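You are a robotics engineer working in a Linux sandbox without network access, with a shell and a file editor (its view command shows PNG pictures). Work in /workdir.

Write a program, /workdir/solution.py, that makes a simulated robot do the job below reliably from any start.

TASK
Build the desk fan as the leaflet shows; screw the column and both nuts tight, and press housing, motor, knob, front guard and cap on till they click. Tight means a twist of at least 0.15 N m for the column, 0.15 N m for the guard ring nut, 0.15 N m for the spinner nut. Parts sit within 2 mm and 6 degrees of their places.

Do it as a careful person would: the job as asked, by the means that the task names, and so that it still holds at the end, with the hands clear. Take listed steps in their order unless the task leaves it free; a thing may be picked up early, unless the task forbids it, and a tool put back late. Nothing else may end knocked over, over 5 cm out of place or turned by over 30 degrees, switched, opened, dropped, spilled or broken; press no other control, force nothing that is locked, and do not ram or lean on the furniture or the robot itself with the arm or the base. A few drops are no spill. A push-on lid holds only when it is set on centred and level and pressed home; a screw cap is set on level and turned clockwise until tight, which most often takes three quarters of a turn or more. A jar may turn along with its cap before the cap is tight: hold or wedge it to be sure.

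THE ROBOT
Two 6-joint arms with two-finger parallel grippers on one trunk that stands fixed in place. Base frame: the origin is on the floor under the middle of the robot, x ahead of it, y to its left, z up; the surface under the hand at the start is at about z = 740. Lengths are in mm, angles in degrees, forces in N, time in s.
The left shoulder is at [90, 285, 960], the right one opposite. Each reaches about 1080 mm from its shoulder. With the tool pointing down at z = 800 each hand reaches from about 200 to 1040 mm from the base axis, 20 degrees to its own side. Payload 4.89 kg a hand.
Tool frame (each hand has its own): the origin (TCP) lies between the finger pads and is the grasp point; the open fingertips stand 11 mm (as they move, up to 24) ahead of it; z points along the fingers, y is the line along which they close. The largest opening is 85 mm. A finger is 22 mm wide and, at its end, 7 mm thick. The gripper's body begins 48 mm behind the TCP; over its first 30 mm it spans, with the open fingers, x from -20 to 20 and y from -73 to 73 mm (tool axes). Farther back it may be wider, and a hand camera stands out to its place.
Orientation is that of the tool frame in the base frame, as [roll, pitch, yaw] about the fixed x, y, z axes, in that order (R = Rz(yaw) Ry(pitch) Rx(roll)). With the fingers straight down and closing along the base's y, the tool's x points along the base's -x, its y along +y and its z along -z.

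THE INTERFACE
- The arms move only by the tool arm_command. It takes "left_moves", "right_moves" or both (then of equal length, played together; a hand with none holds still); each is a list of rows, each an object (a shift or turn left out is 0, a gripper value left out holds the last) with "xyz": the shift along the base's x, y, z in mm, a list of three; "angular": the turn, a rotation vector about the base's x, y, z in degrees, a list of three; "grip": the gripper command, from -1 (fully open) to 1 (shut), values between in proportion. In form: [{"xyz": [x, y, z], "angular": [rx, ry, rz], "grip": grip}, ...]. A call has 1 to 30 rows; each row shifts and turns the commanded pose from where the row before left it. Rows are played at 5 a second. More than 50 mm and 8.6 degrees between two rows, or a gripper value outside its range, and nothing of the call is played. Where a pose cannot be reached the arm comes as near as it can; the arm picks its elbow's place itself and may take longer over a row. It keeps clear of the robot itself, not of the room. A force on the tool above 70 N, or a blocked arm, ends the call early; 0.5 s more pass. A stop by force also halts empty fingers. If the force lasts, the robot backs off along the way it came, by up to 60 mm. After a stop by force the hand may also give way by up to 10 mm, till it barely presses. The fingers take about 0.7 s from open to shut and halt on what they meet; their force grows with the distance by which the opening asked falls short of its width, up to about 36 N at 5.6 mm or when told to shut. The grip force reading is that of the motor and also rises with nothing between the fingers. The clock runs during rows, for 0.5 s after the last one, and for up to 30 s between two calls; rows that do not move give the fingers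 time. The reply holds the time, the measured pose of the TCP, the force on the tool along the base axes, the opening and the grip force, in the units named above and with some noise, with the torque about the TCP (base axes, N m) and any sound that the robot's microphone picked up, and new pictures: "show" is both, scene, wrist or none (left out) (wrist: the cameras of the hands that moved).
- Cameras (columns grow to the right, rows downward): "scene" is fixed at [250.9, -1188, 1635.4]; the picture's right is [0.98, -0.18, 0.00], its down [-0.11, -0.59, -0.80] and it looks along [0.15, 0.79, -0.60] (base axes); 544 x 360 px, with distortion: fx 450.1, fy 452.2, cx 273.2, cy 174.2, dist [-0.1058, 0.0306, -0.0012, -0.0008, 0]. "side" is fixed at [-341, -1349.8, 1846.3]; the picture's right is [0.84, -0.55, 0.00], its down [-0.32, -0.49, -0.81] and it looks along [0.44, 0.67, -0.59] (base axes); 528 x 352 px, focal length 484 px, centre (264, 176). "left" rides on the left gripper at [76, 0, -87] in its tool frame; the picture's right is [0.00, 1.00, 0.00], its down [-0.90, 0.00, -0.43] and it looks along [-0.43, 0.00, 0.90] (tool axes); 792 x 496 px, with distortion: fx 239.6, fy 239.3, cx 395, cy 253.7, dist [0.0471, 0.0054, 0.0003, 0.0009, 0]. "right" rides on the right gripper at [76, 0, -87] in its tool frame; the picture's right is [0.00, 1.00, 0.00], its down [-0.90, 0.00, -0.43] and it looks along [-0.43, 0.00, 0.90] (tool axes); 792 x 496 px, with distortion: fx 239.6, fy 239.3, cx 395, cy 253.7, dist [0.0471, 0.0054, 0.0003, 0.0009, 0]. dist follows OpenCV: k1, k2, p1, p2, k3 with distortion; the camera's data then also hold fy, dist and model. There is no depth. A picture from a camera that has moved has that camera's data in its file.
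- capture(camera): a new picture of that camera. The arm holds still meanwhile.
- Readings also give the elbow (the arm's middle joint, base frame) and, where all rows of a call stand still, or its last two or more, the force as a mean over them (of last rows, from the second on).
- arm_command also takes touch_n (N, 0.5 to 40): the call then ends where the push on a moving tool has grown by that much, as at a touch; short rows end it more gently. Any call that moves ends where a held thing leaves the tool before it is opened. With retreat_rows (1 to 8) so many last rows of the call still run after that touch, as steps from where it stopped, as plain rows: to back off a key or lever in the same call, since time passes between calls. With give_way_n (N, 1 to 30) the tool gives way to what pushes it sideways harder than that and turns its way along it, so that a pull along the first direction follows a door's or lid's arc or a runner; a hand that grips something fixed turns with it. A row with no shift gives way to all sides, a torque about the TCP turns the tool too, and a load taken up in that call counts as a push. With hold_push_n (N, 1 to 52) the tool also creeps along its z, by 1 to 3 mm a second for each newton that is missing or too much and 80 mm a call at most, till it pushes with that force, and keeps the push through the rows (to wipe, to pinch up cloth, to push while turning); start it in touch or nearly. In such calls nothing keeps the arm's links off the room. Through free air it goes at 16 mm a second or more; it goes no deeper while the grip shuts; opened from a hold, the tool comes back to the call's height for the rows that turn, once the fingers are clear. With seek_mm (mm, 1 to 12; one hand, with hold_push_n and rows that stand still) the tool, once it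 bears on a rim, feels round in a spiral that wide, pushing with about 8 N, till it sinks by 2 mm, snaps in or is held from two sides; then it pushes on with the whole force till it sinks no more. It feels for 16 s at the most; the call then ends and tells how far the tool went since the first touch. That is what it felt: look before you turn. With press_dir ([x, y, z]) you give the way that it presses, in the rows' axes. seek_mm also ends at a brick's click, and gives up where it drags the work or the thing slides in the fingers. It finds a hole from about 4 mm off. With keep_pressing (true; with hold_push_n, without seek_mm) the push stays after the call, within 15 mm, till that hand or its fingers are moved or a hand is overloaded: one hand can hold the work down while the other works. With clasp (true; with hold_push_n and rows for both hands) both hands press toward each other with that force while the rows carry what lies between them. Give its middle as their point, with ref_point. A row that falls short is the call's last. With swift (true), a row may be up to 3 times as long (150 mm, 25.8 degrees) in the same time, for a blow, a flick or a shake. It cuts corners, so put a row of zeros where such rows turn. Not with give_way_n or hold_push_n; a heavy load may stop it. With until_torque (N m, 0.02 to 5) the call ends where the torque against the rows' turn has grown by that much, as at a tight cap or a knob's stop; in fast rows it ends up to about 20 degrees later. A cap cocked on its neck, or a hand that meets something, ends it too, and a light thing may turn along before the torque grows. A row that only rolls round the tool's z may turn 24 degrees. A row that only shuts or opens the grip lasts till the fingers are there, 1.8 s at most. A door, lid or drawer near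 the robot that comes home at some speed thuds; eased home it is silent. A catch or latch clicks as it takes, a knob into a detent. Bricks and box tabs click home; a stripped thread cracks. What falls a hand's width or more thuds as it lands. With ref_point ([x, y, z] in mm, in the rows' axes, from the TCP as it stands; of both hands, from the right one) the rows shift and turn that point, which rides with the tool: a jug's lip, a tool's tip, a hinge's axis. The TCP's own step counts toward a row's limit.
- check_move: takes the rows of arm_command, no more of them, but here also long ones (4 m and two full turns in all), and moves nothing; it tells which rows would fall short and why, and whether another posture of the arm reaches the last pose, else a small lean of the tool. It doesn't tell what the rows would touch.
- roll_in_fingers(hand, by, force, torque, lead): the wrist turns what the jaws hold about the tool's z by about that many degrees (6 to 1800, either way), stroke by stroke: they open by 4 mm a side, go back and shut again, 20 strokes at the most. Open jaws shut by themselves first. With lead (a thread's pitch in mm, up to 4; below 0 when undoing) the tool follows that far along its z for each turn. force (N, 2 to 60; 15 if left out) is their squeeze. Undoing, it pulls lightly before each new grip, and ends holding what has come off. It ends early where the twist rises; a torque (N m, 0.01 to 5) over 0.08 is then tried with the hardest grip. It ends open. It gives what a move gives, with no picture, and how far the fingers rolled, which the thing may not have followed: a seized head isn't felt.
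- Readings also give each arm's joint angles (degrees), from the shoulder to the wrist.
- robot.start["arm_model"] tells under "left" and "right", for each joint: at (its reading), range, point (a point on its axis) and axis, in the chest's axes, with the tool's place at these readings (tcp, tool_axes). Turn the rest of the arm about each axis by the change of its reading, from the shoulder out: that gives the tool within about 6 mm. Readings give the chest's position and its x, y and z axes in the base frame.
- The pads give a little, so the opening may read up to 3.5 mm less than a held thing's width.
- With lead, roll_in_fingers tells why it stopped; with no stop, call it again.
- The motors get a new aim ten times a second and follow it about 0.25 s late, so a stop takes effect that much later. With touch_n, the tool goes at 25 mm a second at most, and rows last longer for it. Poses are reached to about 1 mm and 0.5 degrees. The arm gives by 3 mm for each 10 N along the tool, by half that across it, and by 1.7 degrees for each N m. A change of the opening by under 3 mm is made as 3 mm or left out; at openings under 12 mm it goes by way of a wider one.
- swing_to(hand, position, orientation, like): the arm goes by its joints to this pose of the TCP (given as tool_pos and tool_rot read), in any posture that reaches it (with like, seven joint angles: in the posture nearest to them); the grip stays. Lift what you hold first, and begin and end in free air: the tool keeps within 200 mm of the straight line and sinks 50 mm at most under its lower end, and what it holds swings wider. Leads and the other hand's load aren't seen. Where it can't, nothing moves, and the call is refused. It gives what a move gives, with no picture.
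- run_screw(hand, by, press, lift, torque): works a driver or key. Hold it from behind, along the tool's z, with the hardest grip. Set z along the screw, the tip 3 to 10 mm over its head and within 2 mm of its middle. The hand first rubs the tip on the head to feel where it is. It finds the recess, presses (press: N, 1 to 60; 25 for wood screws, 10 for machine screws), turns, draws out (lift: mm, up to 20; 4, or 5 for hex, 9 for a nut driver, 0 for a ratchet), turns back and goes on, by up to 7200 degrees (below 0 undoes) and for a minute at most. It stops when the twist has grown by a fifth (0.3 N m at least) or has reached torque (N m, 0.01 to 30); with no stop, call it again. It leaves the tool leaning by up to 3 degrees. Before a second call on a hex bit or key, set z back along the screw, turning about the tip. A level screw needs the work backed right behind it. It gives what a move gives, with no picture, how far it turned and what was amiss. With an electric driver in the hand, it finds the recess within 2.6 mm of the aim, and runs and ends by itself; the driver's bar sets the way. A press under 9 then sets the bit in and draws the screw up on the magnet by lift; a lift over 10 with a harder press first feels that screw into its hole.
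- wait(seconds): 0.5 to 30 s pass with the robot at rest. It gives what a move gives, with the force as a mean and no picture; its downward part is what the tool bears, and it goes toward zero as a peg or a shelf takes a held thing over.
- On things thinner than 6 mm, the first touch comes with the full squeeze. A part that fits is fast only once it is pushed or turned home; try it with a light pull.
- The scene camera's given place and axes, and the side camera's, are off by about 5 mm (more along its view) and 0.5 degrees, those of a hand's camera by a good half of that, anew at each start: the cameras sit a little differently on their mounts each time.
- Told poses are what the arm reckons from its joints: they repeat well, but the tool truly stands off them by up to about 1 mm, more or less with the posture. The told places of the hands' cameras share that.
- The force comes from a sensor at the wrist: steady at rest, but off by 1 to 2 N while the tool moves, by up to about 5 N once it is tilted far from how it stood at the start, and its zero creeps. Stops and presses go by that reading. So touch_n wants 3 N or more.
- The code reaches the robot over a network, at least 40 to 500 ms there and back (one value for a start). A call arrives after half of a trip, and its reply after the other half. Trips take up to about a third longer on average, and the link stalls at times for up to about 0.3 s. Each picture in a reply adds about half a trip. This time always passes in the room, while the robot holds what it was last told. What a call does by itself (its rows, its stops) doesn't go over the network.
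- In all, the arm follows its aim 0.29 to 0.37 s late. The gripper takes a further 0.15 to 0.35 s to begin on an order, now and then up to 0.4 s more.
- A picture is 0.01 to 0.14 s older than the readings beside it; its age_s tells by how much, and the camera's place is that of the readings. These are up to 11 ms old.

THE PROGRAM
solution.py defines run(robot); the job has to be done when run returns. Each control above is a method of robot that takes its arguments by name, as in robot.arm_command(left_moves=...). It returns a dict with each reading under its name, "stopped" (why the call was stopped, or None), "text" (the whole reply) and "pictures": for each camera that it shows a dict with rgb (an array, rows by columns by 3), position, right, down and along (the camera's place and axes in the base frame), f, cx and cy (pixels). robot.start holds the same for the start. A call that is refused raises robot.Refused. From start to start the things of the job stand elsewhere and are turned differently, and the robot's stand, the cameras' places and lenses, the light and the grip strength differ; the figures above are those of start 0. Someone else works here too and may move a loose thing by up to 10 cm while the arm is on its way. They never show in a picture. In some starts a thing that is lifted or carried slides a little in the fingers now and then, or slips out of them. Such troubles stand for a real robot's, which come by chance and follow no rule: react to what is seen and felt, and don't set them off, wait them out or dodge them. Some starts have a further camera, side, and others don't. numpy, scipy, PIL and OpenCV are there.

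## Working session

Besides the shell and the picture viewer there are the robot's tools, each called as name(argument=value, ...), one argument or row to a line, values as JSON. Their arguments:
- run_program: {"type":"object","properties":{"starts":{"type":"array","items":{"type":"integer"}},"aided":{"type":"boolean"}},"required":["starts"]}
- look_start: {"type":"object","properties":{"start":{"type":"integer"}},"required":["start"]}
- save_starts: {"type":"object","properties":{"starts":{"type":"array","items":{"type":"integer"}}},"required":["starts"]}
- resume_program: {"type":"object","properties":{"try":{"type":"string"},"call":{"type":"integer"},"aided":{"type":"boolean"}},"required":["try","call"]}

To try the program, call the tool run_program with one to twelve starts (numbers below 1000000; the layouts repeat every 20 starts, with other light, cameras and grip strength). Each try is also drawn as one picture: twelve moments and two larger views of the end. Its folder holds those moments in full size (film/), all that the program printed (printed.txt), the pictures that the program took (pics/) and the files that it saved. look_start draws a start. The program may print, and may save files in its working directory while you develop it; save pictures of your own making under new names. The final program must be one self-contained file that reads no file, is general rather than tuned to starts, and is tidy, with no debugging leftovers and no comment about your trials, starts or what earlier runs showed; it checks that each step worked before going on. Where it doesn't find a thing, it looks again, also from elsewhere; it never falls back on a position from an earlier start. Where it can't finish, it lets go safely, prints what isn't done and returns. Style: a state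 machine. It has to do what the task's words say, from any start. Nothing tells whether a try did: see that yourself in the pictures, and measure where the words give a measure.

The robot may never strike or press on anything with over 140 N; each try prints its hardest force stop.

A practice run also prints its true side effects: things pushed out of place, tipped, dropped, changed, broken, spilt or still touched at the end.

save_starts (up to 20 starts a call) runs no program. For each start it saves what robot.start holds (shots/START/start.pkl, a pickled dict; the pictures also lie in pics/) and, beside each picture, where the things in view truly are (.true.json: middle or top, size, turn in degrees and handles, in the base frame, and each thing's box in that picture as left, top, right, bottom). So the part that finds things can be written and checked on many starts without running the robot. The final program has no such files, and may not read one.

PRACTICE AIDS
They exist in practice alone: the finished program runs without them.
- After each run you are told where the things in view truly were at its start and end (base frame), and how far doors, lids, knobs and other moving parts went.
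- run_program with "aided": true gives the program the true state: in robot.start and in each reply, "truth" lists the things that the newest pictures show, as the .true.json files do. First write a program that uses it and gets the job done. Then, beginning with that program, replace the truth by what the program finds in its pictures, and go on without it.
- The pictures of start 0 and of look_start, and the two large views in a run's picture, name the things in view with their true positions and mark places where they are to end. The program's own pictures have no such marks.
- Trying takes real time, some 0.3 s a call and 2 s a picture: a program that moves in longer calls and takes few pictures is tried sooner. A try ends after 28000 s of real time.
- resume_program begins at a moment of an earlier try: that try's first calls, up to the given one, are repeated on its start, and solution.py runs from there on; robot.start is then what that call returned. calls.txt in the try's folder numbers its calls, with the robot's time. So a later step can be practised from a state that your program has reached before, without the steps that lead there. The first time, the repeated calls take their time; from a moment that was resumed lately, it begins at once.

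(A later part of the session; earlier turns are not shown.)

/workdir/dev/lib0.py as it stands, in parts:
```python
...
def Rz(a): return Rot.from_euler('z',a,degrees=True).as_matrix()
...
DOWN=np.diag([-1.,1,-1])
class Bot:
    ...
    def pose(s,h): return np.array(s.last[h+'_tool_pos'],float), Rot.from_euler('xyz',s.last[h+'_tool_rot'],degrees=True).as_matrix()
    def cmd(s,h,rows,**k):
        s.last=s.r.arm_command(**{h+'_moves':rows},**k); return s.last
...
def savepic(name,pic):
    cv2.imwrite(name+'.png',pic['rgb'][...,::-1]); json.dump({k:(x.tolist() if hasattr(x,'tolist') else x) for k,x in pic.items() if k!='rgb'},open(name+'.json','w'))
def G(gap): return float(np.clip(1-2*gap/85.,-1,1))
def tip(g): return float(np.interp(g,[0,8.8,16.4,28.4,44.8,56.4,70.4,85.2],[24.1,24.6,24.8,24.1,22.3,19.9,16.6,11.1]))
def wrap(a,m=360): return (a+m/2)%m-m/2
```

View /tmp/a.png

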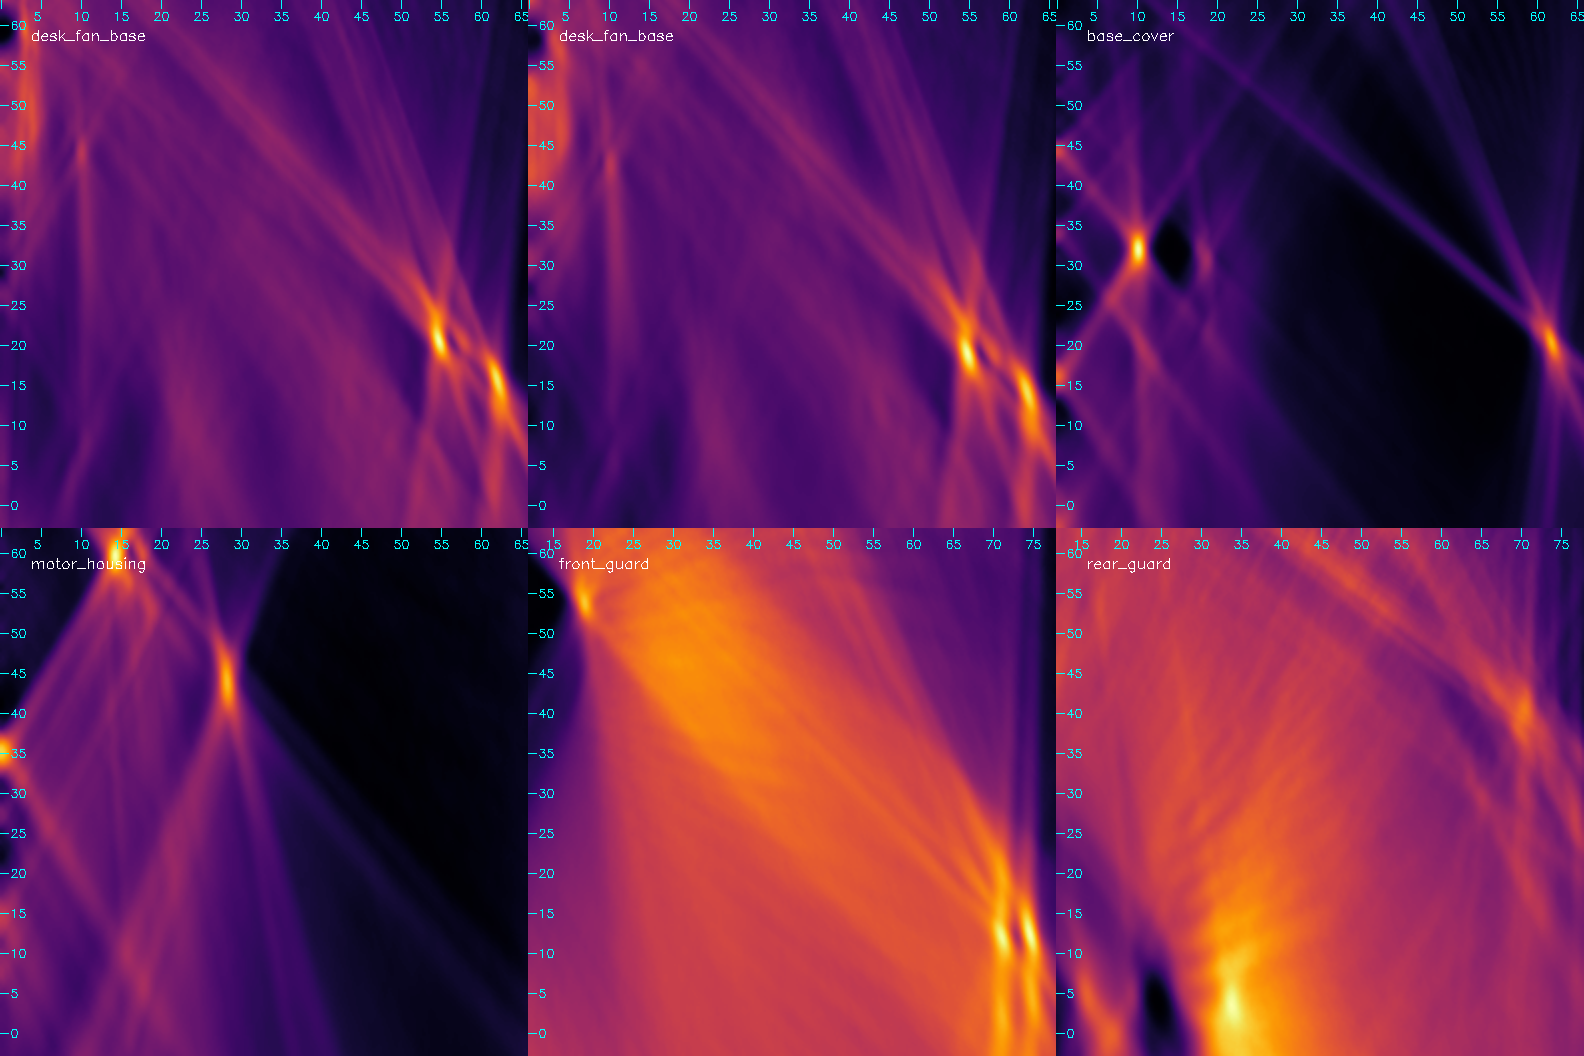

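View /tmp/b.png

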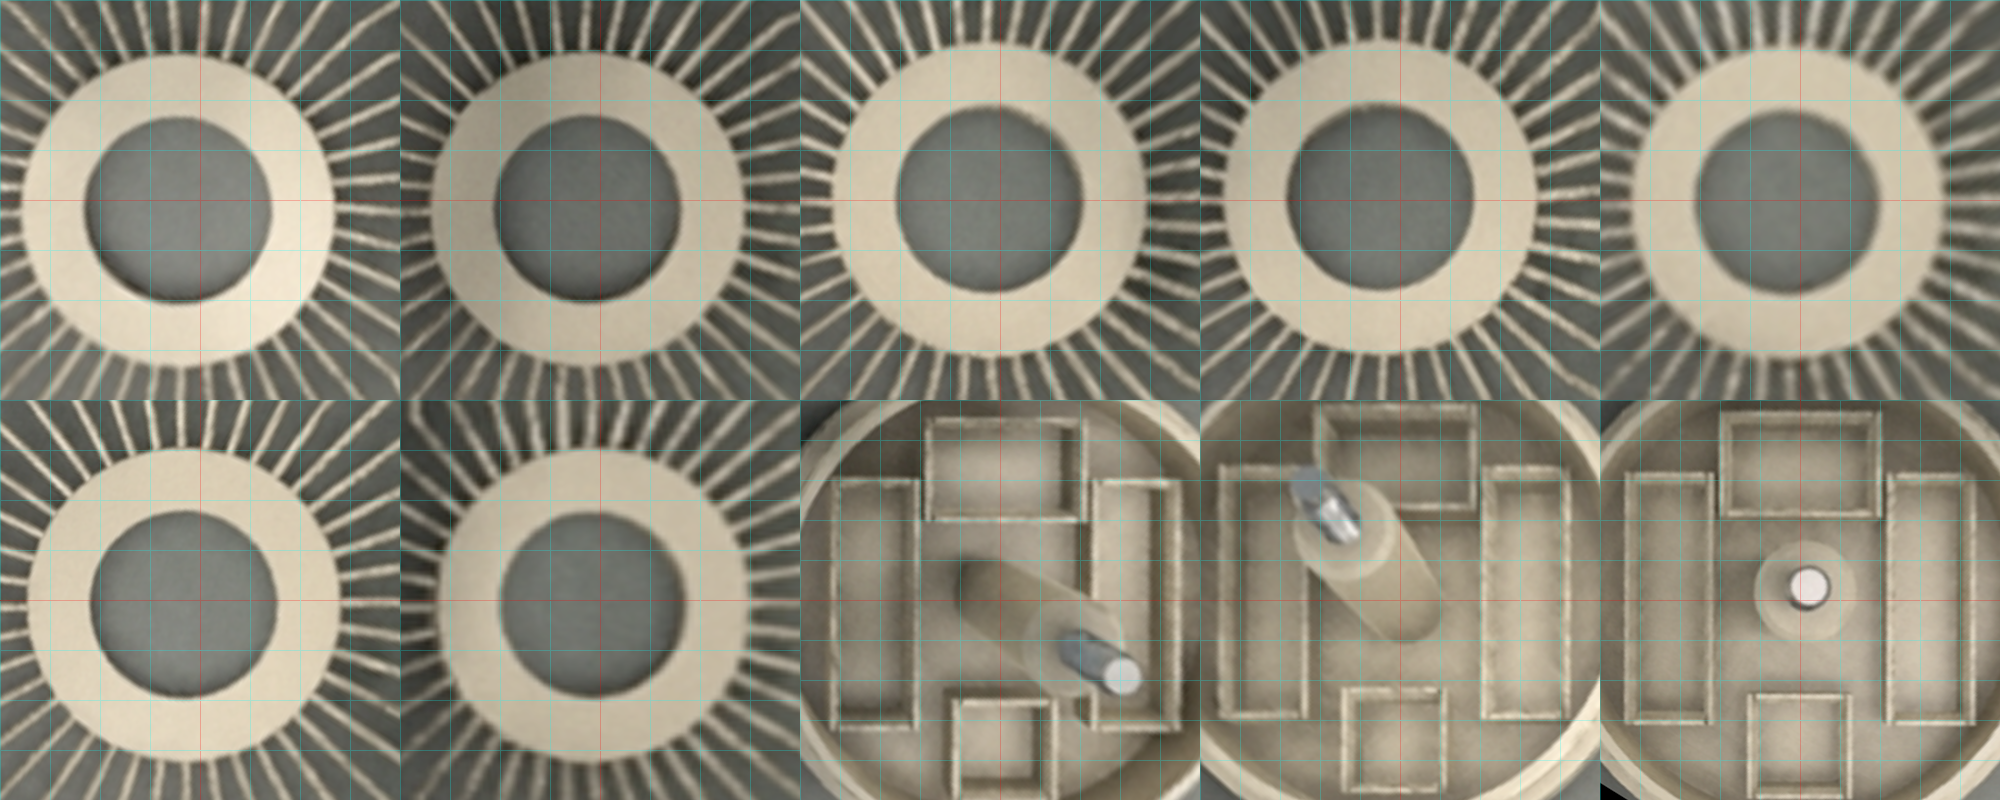

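```bash
cd /workdir; cat > dev/lib1.py <<'E'
class Arm:
    def __init__(s,b,h):
        s.b=b; s.h=h; s.p,s.R=b.pose(h)
    def meas(s): return s.b.pose(s.h)
    @property
    def gap(s): return s.b.last[s.h+'_finger_gap']
    def call(s,rows,**k):
        r=s.b.cmd(s.h,rows,**k)
        for row in rows:
            s.p=s.p+row.get('xyz',0); s.R=Rot.from_rotvec(row.get('angular',[0,0,0]),degrees=True).as_matrix()@s.R
        if r['stopped'] or 'hold_push_n' in k: s.p,s.R=s.meas()
        extra(r); return r
    def go(s,p,R=None,step=40,ang=8,gap=None,settle=0,**k):
        d=np.array(p,float)-s.p; rv=np.zeros(3) if R is None else Rot.from_matrix(R@s.R.T).as_rotvec(degrees=True)
        n=int(max(1,np.ceil(np.linalg.norm(d)/step),np.ceil(np.linalg.norm(rv)/ang)))
        row={'xyz':(d/n).tolist(),'angular':(rv/n).tolist()}
        if gap is not None: row['grip']=G(gap)
        rows=[dict(row) for _ in range(n)]+[{}]*settle
        while rows:
            r=s.call(rows[:30],**k); rows=rows[30:]
            if r['stopped']: break
        return r
    def grip(s,gap): return s.call([{'grip':G(gap)}])
    def rep(s,tag): 
        l=s.b.last;h=s.h; print('  ',tag,'t',l['time'],l[h+'_tool_pos'],l[h+'_tool_rot'],'F',l[h+'_force'],'T',l[h+'_wrist_torque'],'gap',l[h+'_finger_gap'],l[h+'_grasp_force'])
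    def yawR(s,a,m=360):
        p=s.p; home=np.degrees(np.arctan2(p[1]-(420 if s.h=='left' else -420),p[0]-60))
        return Rz(home+wrap(a-home,m))@DOWN
def extra(r):
    for l in r['text'].split('\n'):
        if not l.startswith(('time','left_','right_','chest','left joints','right joints','truth')) and l.strip(): print('      >>',l[:330])
def truth(robot,name):
    out=[]
    for cam in ('scene','side','left','right'):
        try: out=[t for t in robot.capture(camera=cam)['truth'] if t['name']==name]
        except robot.Refused: continue
        if out: break
    return out
E
cat > dev/e6.py <<'E'
def run(robot):
    b=Bot(robot); A={h:Arm(b,h) for h in ('left','right')}; T=robot.start['truth']
    by={}
    for t in T: by.setdefault(t['name'],[]).append(t)
    B=by['desk fan base'][0]; C=np.array(B['centre'][:2]+[740.]); Y=B['yaw']
    def put(t,w,gyaw,depth,local,zseat,entry,m,open_=8,shift=0,dyaw=0,rel=5):
        h='left'; a=A[h]; c=np.array(t['centre'],float); top=t['foot_top_z'][1]; z=top-depth+tip(w)
        R=a.yawR(t['yaw']+gyaw,m); print(t['name'])
        yaw0=np.degrees(np.arctan2(-R[1,0],-R[0,0]))
        # place orientation
        R2=a.yawR(Y+gyaw+dyaw,m if m<360 else 360)
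        if m==360: R2=Rz(Y-t['yaw'])@R
        tgt=C+Rz(Y)@np.array(list(local)+[0.]); u=(tgt-C)/max(1e-6,np.linalg.norm(tgt-C)); s=shift*np.sign(u@R2[:,0]) 
        a.go([c[0],c[1],880],R,gap=w+2*open_); g=np.array([c[0],c[1],z])+R[:,0]*s
        a.go(g+[0,0,20]); a.go(g,step=5,touch_n=5); a.grip(0); a.rep('shut'); zp=a.meas()[0][2]
        a.go([g[0],g[1],880],step=25)
        q=tgt+R2[:,0]*s; q[2]=zp+zseat
        a.go([q[0],q[1],880],R2,step=25); a.go(q+[0,0,entry+3],step=15,settle=2,show='wrist'); a.rep('hover'); savepic('hover_'+str(b.last['time']),b.last['pictures'][h])
        r=a.go(q-[0,0,3],step=1.5,touch_n=5); a.rep('touch'); print('   over seat',a.meas()[0][2]-q[2])
        if a.meas()[0][2]-q[2]>3:
            a.call([{}]*3,hold_push_n=10,seek_mm=4); a.rep('seek'); print('   over seat',a.meas()[0][2]-q[2])
        a.grip(w+rel); a.rep('open'); a.go([q[0],q[1],880],step=15,show='wrist'); savepic('after_'+str(b.last['time']),b.last['pictures'][h])
        print('   truth',[(x['centre'],x['yaw'],x['tilt'],x['foot_top_z']) for x in b.last['truth'] if x['name'] in (t['name'],'desk fan base')],'want',np.round(tgt,1),Y)
    A['right'].go([500,-400,1050])
    put(by['ballast weight'][0],56,0,9,(31,0),3,10,180,shift=-3,rel=4)
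    put(by['ballast weight'][1],56,0,9,(-31,0),3,10,180,shift=-3,rel=4)
    put(by['speed switch'][0],20,90,17+7,(0,-35),3,10,90,shift=3,rel=4)
    put(by['battery pack'][0],34,90,5,(0,32),3,10,180,shift=8,rel=4)
    put(by['base cover'][0],36.4,90,8,(0,0),14.5,26,360)
E
cat dev/lib0.py dev/lib1.py dev/e6.py > solution.py
```

```text
(no output)
```

run_program(
  starts=[12],
  aided=true,
)

```text
start 12: the program ran to its end; ended at 111 s after 53 calls; force stops 0; side effects: none; picture: runs/007_start12/film.png
truly, at the start (base frame, mm): desk fan base middle [598.0, 48.0, 769.0], turned -3.0 degrees; ballast weight middle [570.0, 209.0, 751.0], turned 95.0 degrees; ballast weight middle [517.0, 308.0, 751.0], turned -73.0 degrees; battery pack middle [621.0, 343.0, 751.0], turned -75.0 degrees; speed switch middle [494.0, 79.0, 759.0], turned 150.0 degrees; base cover middle [762.0, 143.0, 755.0], turned -168.0 degrees; rear guard middle [758.0, 357.0, 760.0], turned -103.0 degrees; propeller middle [702.0, -192.0, 752.0], turned 138.0 degrees; column middle [513.0, 376.0, 773.0], turned -111.0 degrees; speed knob middle [693.0, -1.0, 747.0], turned -102.0 degrees; motor housing middle [538.0, -150.0, 770.0], turned 95.0 degrees; desk fan motor middle [534.0, -255.0, 778.0], turned -109.0 degrees; guard ring nut middle [540.0, -337.0, 746.0], turned -74.0 degrees; spinner nut middle [459.0, -270.0, 749.0], turned -99.0 degrees; front guard middle [761.0, -381.0, 767.0], turned -107.0 degrees; hub cap middle [786.0, -62.0, 747.0], turned 60.0 degrees
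truly, at the end (base frame, mm): desk fan base middle [597.0, 48.0, 769.0], turned -3.0 degrees; ballast weight middle [629.0, 47.0, 755.0], turned 177.0 degrees; ballast weight middle [560.0, 358.0, 751.0], turned -75.0 degrees; battery pack middle [599.0, 80.0, 755.0], turned 177.0 degrees; speed switch middle [596.0, 12.0, 763.0], turned 177.0 degrees; base cover middle [597.0, 48.0, 769.0], turned -3.0 degrees; rear guard middle [758.0, 357.0, 760.0], turned -103.0 degrees; propeller middle [702.0, -192.0, 752.0], turned 138.0 degrees; column middle [513.0, 376.0, 773.0], turned -111.0 degrees; speed knob middle [693.0, -1.0, 747.0], turned -102.0 degrees; motor housing middle [538.0, -150.0, 770.0], turned 95.0 degrees; desk fan motor middle [534.0, -255.0, 778.0], turned -109.0 degrees; guard ring nut middle [540.0, -337.0, 746.0], turned -74.0 degrees; spinner nut middle [459.0, -270.0, 749.0], turned -99.0 degrees; front guard middle [761.0, -381.0, 767.0], turned -107.0 degrees; hub cap middle [786.0, -62.0, 747.0], turned 60.0 degrees
 12.8, 784.2] [-179.9, 0.2, 177.2] F [0.2, 0.4, 0.6] T [-0.06, 0.05, 0.01] gap 24.1 0.1
   truth [([597.0, 48.0, 769.0], -3.0, 0, [740.0, 798.0]), ([595.0, 12.0, 763.0], 177.0, 0, [744.0, 783.0])] want [596.2  13.  740. ] -3.0
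battery pack
   shut t 69.9 [613.3, 341.1, 780.8] [179.7, 0.0, -165.0] F [-0.3, -0.7, 0.5] T [0.12, -0.02, 0.02] gap 34.0 31.8
   hover t 77.2 [600.4, 87.4, 796.2] [179.8, 0.0, 87.3] F [0.3, -0.7, 0.0] T [0.11, 0.06, 0.01] gap 34.0 31.8
      >> stopped in row 5 (left hand): the force on the tool changed by as much as was asked; the commanded pose now lies on the row's line, as far along as the tool got
   touch t 78.8 [600.4, 87.3, 793.0] [179.8, 0.0, 87.3] F [0.0, -0.6, 1.3] T [0.1, 0.0, 0.01] gap 34.0 31.4
   over seat 9.200000000000045
      >> the left tool went since the first touch: [-1.4, 0.6, -7.9]
      >> stopped in row 3 (left hand): it sank and bears again, or is held from two sides; the commanded pose is now the measured one
   seek t 82.5 [599.2, 88.2, 784.9] [179.8, -0.1, 86.7] F [0.3, 0.3, 2.0] T [0.01, 0.15, 0.01] gap 34.0 32.5
   over seat 1.1000000000000227
   open t 83.8 [599.2, 88.3, 784.9] [179.8, -0.1, 86.7] F [1.0, -0.5, 0.5] T [0.08, 0.16, 0.01] gap 38.1 0.1
   truth [([597.0, 48.0, 769.0], -3.0, 0, [740.0, 798.0]), ([599.0, 80.0, 755.0], 177.0, 0, [744.0, 766.0])] want [599.7  80.  740. ] -3.0
base cover
   shut t 92.4 [761.7, 143.0, 785.5] [-179.9, -0.1, 102.1] F [0.5, -0.2, -0.6] T [0.05, 0.07, 0.02] gap 38.1 31.7
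   hover t 100.8 [598.1, 49.0, 828.9] [-179.8, 0.0, -93.2] F [0.5, -0.1, 0.0] T [0.02, 0.08, 0.03] gap 38.1 31.2
      >> stopped in row 16 (left hand): the force on the tool changed by as much as was asked; the commanded pose now lies on the row's line, as far along as the tool got
   touch t 104.6 [597.6, 48.3, 809.6] [180.0, 0.0, -92.7] F [-0.8, -0.5, 0.1] T [0.03, 0.11, 0.03] gap 38.1 31.2
   over seat 9.600000000000023
      >> the left tool went since the first touch: [-0.1, 0.2, -9.4]
      >> stopped in row 3 (left hand): it sank and bears again, or is held from two sides; the commanded pose is now the measured one
   seek t 107.2 [597.1, 48.3, 799.5] [-179.9, -0.1, -92.7] F [-0.2, -0.4, 0.8] T [0.06, 0.07, -0.02] gap 38.1 32.2
   over seat -0.5
   open t 108.9 [597.1, 48.3, 799.5] [-179.9, -0.1, -92.7] F [0.5, -0.1, 0.0] T [0.02, 0.09, 0.0] gap 42.2 0.0
   truth [([597.0, 48.0, 769.0], -3.0, 0, [740.0, 798.0]), ([597.0, 48.0, 769.0], -3.0, 0, [754.0, 784.0])] want [598.  48. 740.] -3.0
```

```bash
cd /workdir; head -36 runs/007_start12/printed.txt | cut -c1-210
```

```text
ballast weight
   shut t 9.6 [569.5, 212.0, 773.7] [-179.9, -0.1, 95.2] F [-0.4, -0.4, 0.3] T [0.06, -0.03, 0.02] gap 56.1 31.4
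   hover t 16.7 [625.4, 46.7, 790.4] [-180.0, -0.2, 176.9] F [0.0, 0.2, -1.7] T [0.0, 0.02, 0.01] gap 56.1 31.4
      >> stopped in row 11 (left hand): the force on the tool changed by as much as was asked; the commanded pose now lies on the row's line, as far along as the tool got
   touch t 19.5 [625.2, 47.3, 777.8] [-180.0, -0.2, 176.9] F [0.1, -0.7, 0.5] T [0.1, 0.04, 0.0] gap 56.1 30.9
   over seat 1.099999999999909
   open t 21.5 [625.2, 47.3, 777.8] [-180.0, -0.2, 176.9] F [-0.1, -0.7, 0.2] T [0.12, 0.0, 0.01] gap 60.5 0.1
   truth [([597.0, 48.0, 769.0], -3.0, 0, [740.0, 798.0]), ([628.0, 47.0, 755.0], 177.0, 0, [744.0, 766.0]), ([517.0, 308.0, 751.0], -73.0, 0, [740.0, 762.0])] want [629.   46.4 740. ] -3.0
ballast weight
   shut t 30.6 [517.9, 305.0, 772.8] [179.9, 0.1, 107.0] F [-0.4, -0.2, 0.0] T [0.04, -0.04, 0.01] gap 0.0 23.0
   hover t 37.7 [570.0, 49.8, 789.0] [-179.8, 0.0, 176.7] F [-0.1, -0.8, 0.7] T [0.12, 0.0, 0.02] gap 0.0 23.0
      >> stopped in row 11 (left hand): the force on the tool changed by as much as was asked; the commanded pose now lies on the row's line, as far along as the tool got
   touch t 40.9 [569.8, 50.3, 775.3] [-179.9, 0.0, 176.7] F [0.1, 0.2, 0.7] T [-0.02, -0.01, 0.01] gap 0.0 22.0
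   over seat -0.5
   open t 42.6 [569.8, 50.3, 775.2] [-179.8, 0.0, 176.7] F [0.0, 0.0, -0.2] T [0.01, 0.0, 0.0] gap 60.9 0.1
   truth [([597.0, 48.0, 769.0], -3.0, 0, [740.0, 798.0]), ([628.0, 47.0, 755.0], 177.0, 0, [744.0, 766.0]), ([560.0, 358.0, 751.0], -75.0, 0, [740.0, 762.0])] want [567.   49.6 740. ] -3.0
speed switch
   shut t 50.5 [491.1, 80.1, 780.1] [179.9, 0.2, 150.2] F [0.3, 0.4, -0.3] T [-0.06, 0.08, 0.02] gap 20.1 31.9
   hover t 56.2 [593.1, 12.7, 796.5] [-179.9, 0.2, 177.2] F [0.1, 0.4, 0.2] T [-0.05, 0.02, 0.01] gap 20.1 31.8
      >> stopped in row 11 (left hand): the force on the tool changed by as much as was asked; the commanded pose now lies on the row's line, as far along as the tool got
   touch t 59.2 [592.9, 12.8, 784.1] [-179.9, 0.2, 177.2] F [0.4, 0.4, 1.1] T [-0.04, 0.07, 0.0] gap 20.1 31.6
   over seat 1.0
   open t 60.5 [592.9, 12.8, 784.2] [-179.9, 0.2, 177.2] F [0.2, 0.4, 0.6] T [-0.06, 0.05, 0.01] gap 24.1 0.1
   truth [([597.0, 48.0, 769.0], -3.0, 0, [740.0, 798.0]), ([595.0, 12.0, 763.0], 177.0, 0, [744.0, 783.0])] want [596.2  13.  740. ] -3.0
battery pack
   shut t 69.9 [613.3, 341.1, 780.8] [179.7, 0.0, -165.0] F [-0.3, -0.7, 0.5] T [0.12, -0.02, 0.02] gap 34.0 31.8
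   hover t 77.2 [600.4, 87.4, 796.2] [179.8, 0.0, 87.3] F [0.3, -0.7, 0.0] T [0.11, 0.06, 0.01] gap 34.0 31.8
      >> stopped in row 5 (left hand): the force on the tool changed by as much as was asked; the commanded pose now lies on the row's line, as far along as the tool got
   touch t 78.8 [600.4, 87.3, 793.0] [179.8, 0.0, 87.3] F [0.0, -0.6, 1.3] T [0.1, 0.0, 0.01] gap 34.0 31.4
   over seat 9.200000000000045
      >> the left tool went since the first touch: [-1.4, 0.6, -7.9]
      >> stopped in row 3 (left hand): it sank and bears again, or is held from two sides; the commanded pose is now the measured one
   seek t 82.5 [599.2, 88.2, 784.9] [179.8, -0.1, 86.7] F [0.3, 0.3, 2.0] T [0.01, 0.15, 0.01] gap 34.0 32.5
   over seat 1.1000000000000227
   open t 83.8 [599.2, 88.3, 784.9] [179.8, -0.1, 86.7] F [1.0, -0.5, 0.5] T [0.08, 0.16, 0.01] gap 38.1 0.1
   truth [([597.0, 48.0, 769.0], -3.0, 0, [740.0, 798.0]), ([599.0, 80.0, 755.0], 177.0, 0, [744.0, 766.0])] want [599.7  80.  740. ] -3.0
```

```bash
cd /workdir; cat > dev/e7.py <<'E'
def run(robot):
    b=Bot(robot); A={h:Arm(b,h) for h in ('left','right')}
    def find(n):
        o=truth(robot,n); return o[0] if o else None
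    def tr(*ns):
        for n in ns:
            x=find(n); print('   truth',n,x and (x['centre'],x['yaw'],x['tilt'],x['foot_top_z']))
    C=np.array([597.2,48.3,740.]); Y=-3
    def pick(h,name,w,depth,off=(0,0)):
        a=A[h]; print(name); t=find(name); c=np.array(t['centre'],float); c[:2]+=off; top=t['foot_top_z'][1]; z=top-depth+tip(w)
        a.go([a.p[0],a.p[1],max(a.p[2],900)]); a.go([c[0],c[1],a.p[2]],a.yawR(0),gap=w+16); g=np.array([c[0],c[1],z])
        a.go(g+[0,0,20]); a.go(g,step=5,touch_n=5); a.grip(0); a.rep('shut'); return a,a.meas()[0][2]-740
    def to(a,xy,zb,dz,hi):
        a.go([a.p[0],a.p[1],hi+dz],step=25); a.go([xy[0],xy[1],hi+dz],step=25); a.go([xy[0],xy[1],zb+dz+4],step=15,settle=2,show='wrist'); savepic('hover_'+str(b.last['time']),b.last['pictures'][a.h]); a.rep('hover')
        a.go(a.p-[0,0,36],step=1.5,touch_n=4); a.rep('touch'); print('   bottom at',a.meas()[0][2]-dz)
    def leave(a,w):
        a.grip(w+8); a.go(a.p+[0,0,60],step=15,show='wrist'); savepic('after_'+str(b.last['time']),b.last['pictures'][a.h])
    a,dz=pick('left','speed knob',22,9); to(a,C+Rz(Y)@[0,-35,0],783,dz,830)
    for f in (5,10,15,20,25): a.call([{}]*5,hold_push_n=f); a.rep(f); print('   bottom at',a.meas()[0][2]-dz)
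    leave(a,22); tr('speed knob','desk fan base')
    a,dz=pick('left','column',28,30); to(a,C,798,dz,830)
    a.call([{}]*3,hold_push_n=8,seek_mm=3); a.rep('seek'); print('   bottom at',a.meas()[0][2]-dz); tr('column')
    a.go(a.p,a.R); 
    for i in range(3):
        a.call([{'angular':[0,0,-12]}]*4,hold_push_n=8); a.rep('turn'); print('   bottom at',a.meas()[0][2]-dz); tr('column','desk fan base')
    for i in range(3):
        b.last=robot.roll_in_fingers(hand='left',by=720,force=30,torque=0.25,lead=1.5); extra(b.last); a.p,a.R=a.meas(); a.rep('roll'); tr('column','desk fan base')
E
cat dev/lib0.py dev/lib1.py dev/e7.py > solution.py
```

```text
(no output)
```

resume_program(
  try="007_start12",
  call=53,
  aided=true,
)

```text
start 12: the program ran to its end; ended at 341 s after 50 calls; force stops 0; side effects: none; picture: runs/008_start12/film.png
truly, at the start (base frame, mm): desk fan base middle [598.0, 48.0, 769.0], turned -3.0 degrees; ballast weight middle [570.0, 209.0, 751.0], turned 95.0 degrees; ballast weight middle [517.0, 308.0, 751.0], turned -73.0 degrees; battery pack middle [621.0, 343.0, 751.0], turned -75.0 degrees; speed switch middle [494.0, 79.0, 759.0], turned 150.0 degrees; base cover middle [762.0, 143.0, 755.0], turned -168.0 degrees; rear guard middle [758.0, 357.0, 760.0], turned -103.0 degrees; propeller middle [702.0, -192.0, 752.0], turned 138.0 degrees; column middle [513.0, 376.0, 773.0], turned -111.0 degrees; speed knob middle [693.0, -1.0, 747.0], turned -102.0 degrees; motor housing middle [538.0, -150.0, 770.0], turned 95.0 degrees; desk fan motor middle [534.0, -255.0, 778.0], turned -109.0 degrees; guard ring nut middle [540.0, -337.0, 746.0], turned -74.0 degrees; spinner nut middle [459.0, -270.0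, 749.0], turned -99.0 degrees; front guard middle [761.0, -381.0, 767.0], turned -107.0 degrees; hub cap middle [786.0, -62.0, 747.0], turned 60.0 degrees
truly, at the end (base frame, mm): desk fan base middle [597.0, 53.0, 769.0], turned -124.0 degrees; ballast weight middle [579.0, 26.0, 755.0], turned 56.0 degrees; ballast weight middle [560.0, 358.0, 751.0], turned -75.0 degrees; battery pack middle [624.0, 35.0, 755.0], turned 56.0 degrees; speed switch middle [566.0, 72.0, 763.0], turned 56.0 degrees; base cover middle [596.0, 52.0, 769.0], turned -124.0 degrees; rear guard middle [758.0, 357.0, 760.0], turned -103.0 degrees; propeller middle [702.0, -192.0, 752.0], turned 138.0 degrees; column middle [597.0, 53.0, 817.0], turned 114.0 degrees; speed knob middle [566.0, 72.0, 782.0], turned 137.0 degrees; motor housing middle [538.0, -150.0, 770.0], turned 95.0 degrees; desk fan motor middle [534.0, -255.0, 778.0], turned -109.0 degrees; guard ring nut middle [540.0, -337.0, 746.0], turned -74.0 degrees; spinner nut middle [459.0, -270.0, 749.0], turned -99.0 degrees; front guard middle [761.0, -381.0, 767.0], turned -107.0 degrees; hub cap middle [786.0, -62.0, 747.0], turned 60.0 degrees
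46.5 [512.9, 376.9, 789.4] [180.0, -0.4, 179.7] F [0.7, 0.1, 0.5] T [-0.02, 0.12, 0.01] gap 27.9 31.5
   hover t 153.0 [596.9, 49.9, 839.9] [180.0, -0.4, 179.7] F [0.8, 0.5, 0.1] T [0.06, 0.05, 0.0] gap 27.9 32.0
      >> stopped in row 5 (left hand): the force on the tool changed by as much as was asked; the commanded pose now lies on the row's line, as far along as the tool got
   touch t 154.6 [596.7, 49.5, 836.8] [180.0, -0.5, 179.7] F [0.8, -0.6, -0.4] T [0.04, 0.12, 0.01] gap 27.9 31.6
   bottom at 787.4
      >> the left tool went since the first touch: [-1.0, 3.2, 0.0]
   seek t 171.9 [595.9, 52.9, 836.6] [-179.8, -0.1, 178.7] F [-4.2, -4.5, 9.6] T [0.04, 0.06, 0.01] gap 27.9 32.1
   bottom at 787.2
   truth column ([596.0, 53.0, 821.0], -111.0, 0, [787.0, 854.0])
   turn t 174.4 [596.0, 53.1, 836.4] [-179.8, -0.1, 131.7] F [-2.6, -5.0, 7.9] T [-0.11, 0.11, 0.01] gap 27.9 32.0
   bottom at 787.0
   truth column ([596.0, 53.0, 820.0], -158.0, 0, [787.0, 853.0])
   truth desk fan base ([596.0, 53.0, 769.0], -7.0, 0, [740.0, 798.0])
   turn t 176.4 [596.0, 53.2, 836.2] [-179.8, 0.0, 83.6] F [-3.1, -2.2, 8.7] T [-0.09, 0.15, -0.01] gap 27.9 31.7
   bottom at 786.8000000000001
   truth column ([596.0, 53.0, 820.0], 154.0, 0, [787.0, 853.0])
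   truth desk fan base ([596.0, 53.0, 769.0], -7.0, 0, [740.0, 798.0])
   turn t 178.2 [595.7, 53.4, 836.0] [180.0, 0.0, 35.7] F [-2.7, -3.1, 6.5] T [0.09, 0.33, 0.04] gap 27.9 31.8
   bottom at 786.6
   truth column ([596.0, 53.0, 820.0], 106.0, 0, [787.0, 853.0])
   truth desk fan base ([596.0, 53.0, 769.0], -7.0, 0, [740.0, 798.0])
      >> fingers rolled: 720.0
      >> strokes: 5
   roll t 231.6 [596.8, 53.6, 834.5] [179.6, 0.1, 35.7] F [0.1, 0.8, -0.1] T [-0.12, 0.04, 0.0] gap 41.5 0.0
   truth column ([597.0, 53.0, 818.0], 106.0, 0, [785.0, 851.0])
   truth desk fan base ([597.0, 53.0, 769.0], -8.0, 0, [740.0, 798.0])
      >> fingers rolled: 720.0
      >> strokes: 5
   roll t 286.7 [596.1, 52.5, 835.1] [-179.9, 0.5, 36.0] F [-0.2, 0.7, 0.1] T [-0.08, -0.02, -0.01] gap 41.1 0.0
   truth column ([597.0, 52.0, 817.0], 109.0, 0, [784.0, 850.0])
   truth desk fan base ([597.0, 52.0, 769.0], -130.0, 0, [740.0, 798.0])
      >> fingers rolled: 720.0
      >> strokes: 5
   roll t 341.0 [597.2, 53.7, 835.5] [-179.7, 0.5, 35.9] F [-0.5, 0.7, -0.9] T [-0.08, -0.06, 0.0] gap 41.1 0.0
   truth column ([597.0, 53.0, 817.0], 114.0, 0, [784.0, 850.0])
   truth desk fan base ([597.0, 53.0, 769.0], -124.0, 0, [740.0, 798.0])
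```

```bash
cd /workdir; ls; ls dev runs; cat dev/lib0.py dev/lib1.py; cat dev/e7.py
```

```text
dev
pics
runs
shots
solution.py
start0
dev:
cam.py
e1.py
e2.py
e3.py
e4.py
e5.py
e6.py
e7.py
lib0.py
lib1.py
meas.py

runs:
002_start0
003_start0
004_start0
005_start0
006_start0
007_start12
008_start12
import numpy as np, cv2, time, os
from scipy.spatial.transform import Rotation as Rot
def Rz(a): return Rot.from_euler('z',a,degrees=True).as_matrix()
def Ry(a): return Rot.from_euler('y',a,degrees=True).as_matrix()
def Rx(a): return Rot.from_euler('x',a,degrees=True).as_matrix()
DOWN=np.diag([-1.,1,-1])
class Bot:
    def __init__(s,robot): s.r=robot; s.last=robot.start
    def pose(s,h): return np.array(s.last[h+'_tool_pos'],float), Rot.from_euler('xyz',s.last[h+'_tool_rot'],degrees=True).as_matrix()
    def cmd(s,h,rows,**k):
        s.last=s.r.arm_command(**{h+'_moves':rows},**k); return s.last
    def rows(s,h,p,R=None,step=40,ang=8,grip=None,rv=None):
        p0,R0=s.pose(h); d=np.array(p,float)-p0
        if rv is None: rv=np.zeros(3) if R is None else Rot.from_matrix(R@R0.T).as_rotvec(degrees=True)
        n=int(max(1,np.ceil(np.linalg.norm(d)/step),np.ceil(np.linalg.norm(rv)/ang)))
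        row={'xyz':(d/n).tolist(),'angular':(np.array(rv)/n).tolist()}
        if grip is not None: row['grip']=grip
        return [dict(row) for _ in range(n)]
    def go(s,h,p,R=None,step=40,ang=8,grip=None,rv=None,**k):
        rows=s.rows(h,p,R,step,ang,grip,rv)
        while rows:
            r=s.cmd(h,rows[:30],**k); rows=rows[30:]
            if r['stopped']: print('STOP',r['stopped']); break
        return r
    def rep(s,h,tag=''):
        l=s.last; print(tag,'t',l['time'],l[h+'_tool_pos'],l[h+'_tool_rot'],'F',l[h+'_force'],'T',l[h+'_wrist_torque'],'gap',l[h+'_finger_gap'],l[h+'_grasp_force'],'J',l[h+'_joint angles'],l['stopped'])
import json
def savepic(name,pic):
    cv2.imwrite(name+'.png',pic['rgb'][...,::-1]); json.dump({k:(x.tolist() if hasattr(x,'tolist') else x) for k,x in pic.items() if k!='rgb'},open(name+'.json','w'))
def G(gap): return float(np.clip(1-2*gap/85.,-1,1))
def tip(g): return float(np.interp(g,[0,8.8,16.4,28.4,44.8,56.4,70.4,85.2],[24.1,24.6,24.8,24.1,22.3,19.9,16.6,11.1]))
def wrap(a,m=360): return (a+m/2)%m-m/2
class Arm:
    def __init__(s,b,h):
        s.b=b; s.h=h; s.p,s.R=b.pose(h)
    def meas(s): return s.b.pose(s.h)
    @property
    def gap(s): return s.b.last[s.h+'_finger_gap']
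    def call(s,rows,**k):
        r=s.b.cmd(s.h,rows,**k)
        for row in rows:
            s.p=s.p+row.get('xyz',0); s.R=Rot.from_rotvec(row.get('angular',[0,0,0]),degrees=True).as_matrix()@s.R
        if r['stopped'] or 'hold_push_n' in k: s.p,s.R=s.meas()
        extra(r); return r
    def go(s,p,R=None,step=40,ang=8,gap=None,settle=0,**k):
        d=np.array(p,float)-s.p; rv=np.zeros(3) if R is None else Rot.from_matrix(R@s.R.T).as_rotvec(degrees=True)
        n=int(max(1,np.ceil(np.linalg.norm(d)/step),np.ceil(np.linalg.norm(rv)/ang)))
        row={'xyz':(d/n).tolist(),'angular':(rv/n).tolist()}
        if gap is not None: row['grip']=G(gap)
        rows=[dict(row) for _ in range(n)]+[{}]*settle
        while rows:
            r=s.call(rows[:30],**k); rows=rows[30:]
            if r['stopped']: break
        return r
    def grip(s,gap): return s.call([{'grip':G(gap)}])
    def rep(s,tag): 
        l=s.b.last;h=s.h; print('  ',tag,'t',l['time'],l[h+'_tool_pos'],l[h+'_tool_rot'],'F',l[h+'_force'],'T',l[h+'_wrist_torque'],'gap',l[h+'_finger_gap'],l[h+'_grasp_force'])
    def yawR(s,a,m=360):
        p=s.p; home=np.degrees(np.arctan2(p[1]-(420 if s.h=='left' else -420),p[0]-60))
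        return Rz(home+wrap(a-home,m))@DOWN
def extra(r):
    for l in r['text'].split('\n'):
        if not l.startswith(('time','left_','right_','chest','left joints','right joints','truth')) and l.strip(): print('      >>',l[:330])
def truth(robot,name):
    out=[]
    for cam in ('scene','side','left','right'):
        try: out=[t for t in robot.capture(camera=cam)['truth'] if t['name']==name]
        except robot.Refused: continue
        if out: break
    return out
def run(robot):
    b=Bot(robot); A={h:Arm(b,h) for h in ('left','right')}
    def find(n):
        o=truth(robot,n); return o[0] if o else None
    def tr(*ns):
        for n in ns:
            x=find(n); print('   truth',n,x and (x['centre'],x['yaw'],x['tilt'],x['foot_top_z']))
    C=np.array([597.2,48.3,740.]); Y=-3
    def pick(h,name,w,depth,off=(0,0)):
        a=A[h]; print(name); t=find(name); c=np.array(t['centre'],float); c[:2]+=off; top=t['foot_top_z'][1]; z=top-depth+tip(w)
        a.go([a.p[0],a.p[1],max(a.p[2],900)]); a.go([c[0],c[1],a.p[2]],a.yawR(0),gap=w+16); g=np.array([c[0],c[1],z])
        a.go(g+[0,0,20]); a.go(g,step=5,touch_n=5); a.grip(0); a.rep('shut'); return a,a.meas()[0][2]-740
    def to(a,xy,zb,dz,hi):
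        a.go([a.p[0],a.p[1],hi+dz],step=25); a.go([xy[0],xy[1],hi+dz],step=25); a.go([xy[0],xy[1],zb+dz+4],step=15,settle=2,show='wrist'); savepic('hover_'+str(b.last['time']),b.last['pictures'][a.h]); a.rep('hover')
        a.go(a.p-[0,0,36],step=1.5,touch_n=4); a.rep('touch'); print('   bottom at',a.meas()[0][2]-dz)
    def leave(a,w):
        a.grip(w+8); a.go(a.p+[0,0,60],step=15,show='wrist'); savepic('after_'+str(b.last['time']),b.last['pictures'][a.h])
    a,dz=pick('left','speed knob',22,9); to(a,C+Rz(Y)@[0,-35,0],783,dz,830)
    for f in (5,10,15,20,25): a.call([{}]*5,hold_push_n=f); a.rep(f); print('   bottom at',a.meas()[0][2]-dz)
    leave(a,22); tr('speed knob','desk fan base')
    a,dz=pick('left','column',28,30); to(a,C,798,dz,830)
    a.call([{}]*3,hold_push_n=8,seek_mm=3); a.rep('seek'); print('   bottom at',a.meas()[0][2]-dz); tr('column')
    a.go(a.p,a.R); 
    for i in range(3):
        a.call([{'angular':[0,0,-12]}]*4,hold_push_n=8); a.rep('turn'); print('   bottom at',a.meas()[0][2]-dz); tr('column','desk fan base')
    for i in range(3):
        b.last=robot.roll_in_fingers(hand='left',by=720,force=30,torque=0.25,lead=1.5); extra(b.last); a.p,a.R=a.meas(); a.rep('roll'); tr('column','desk fan base')
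```

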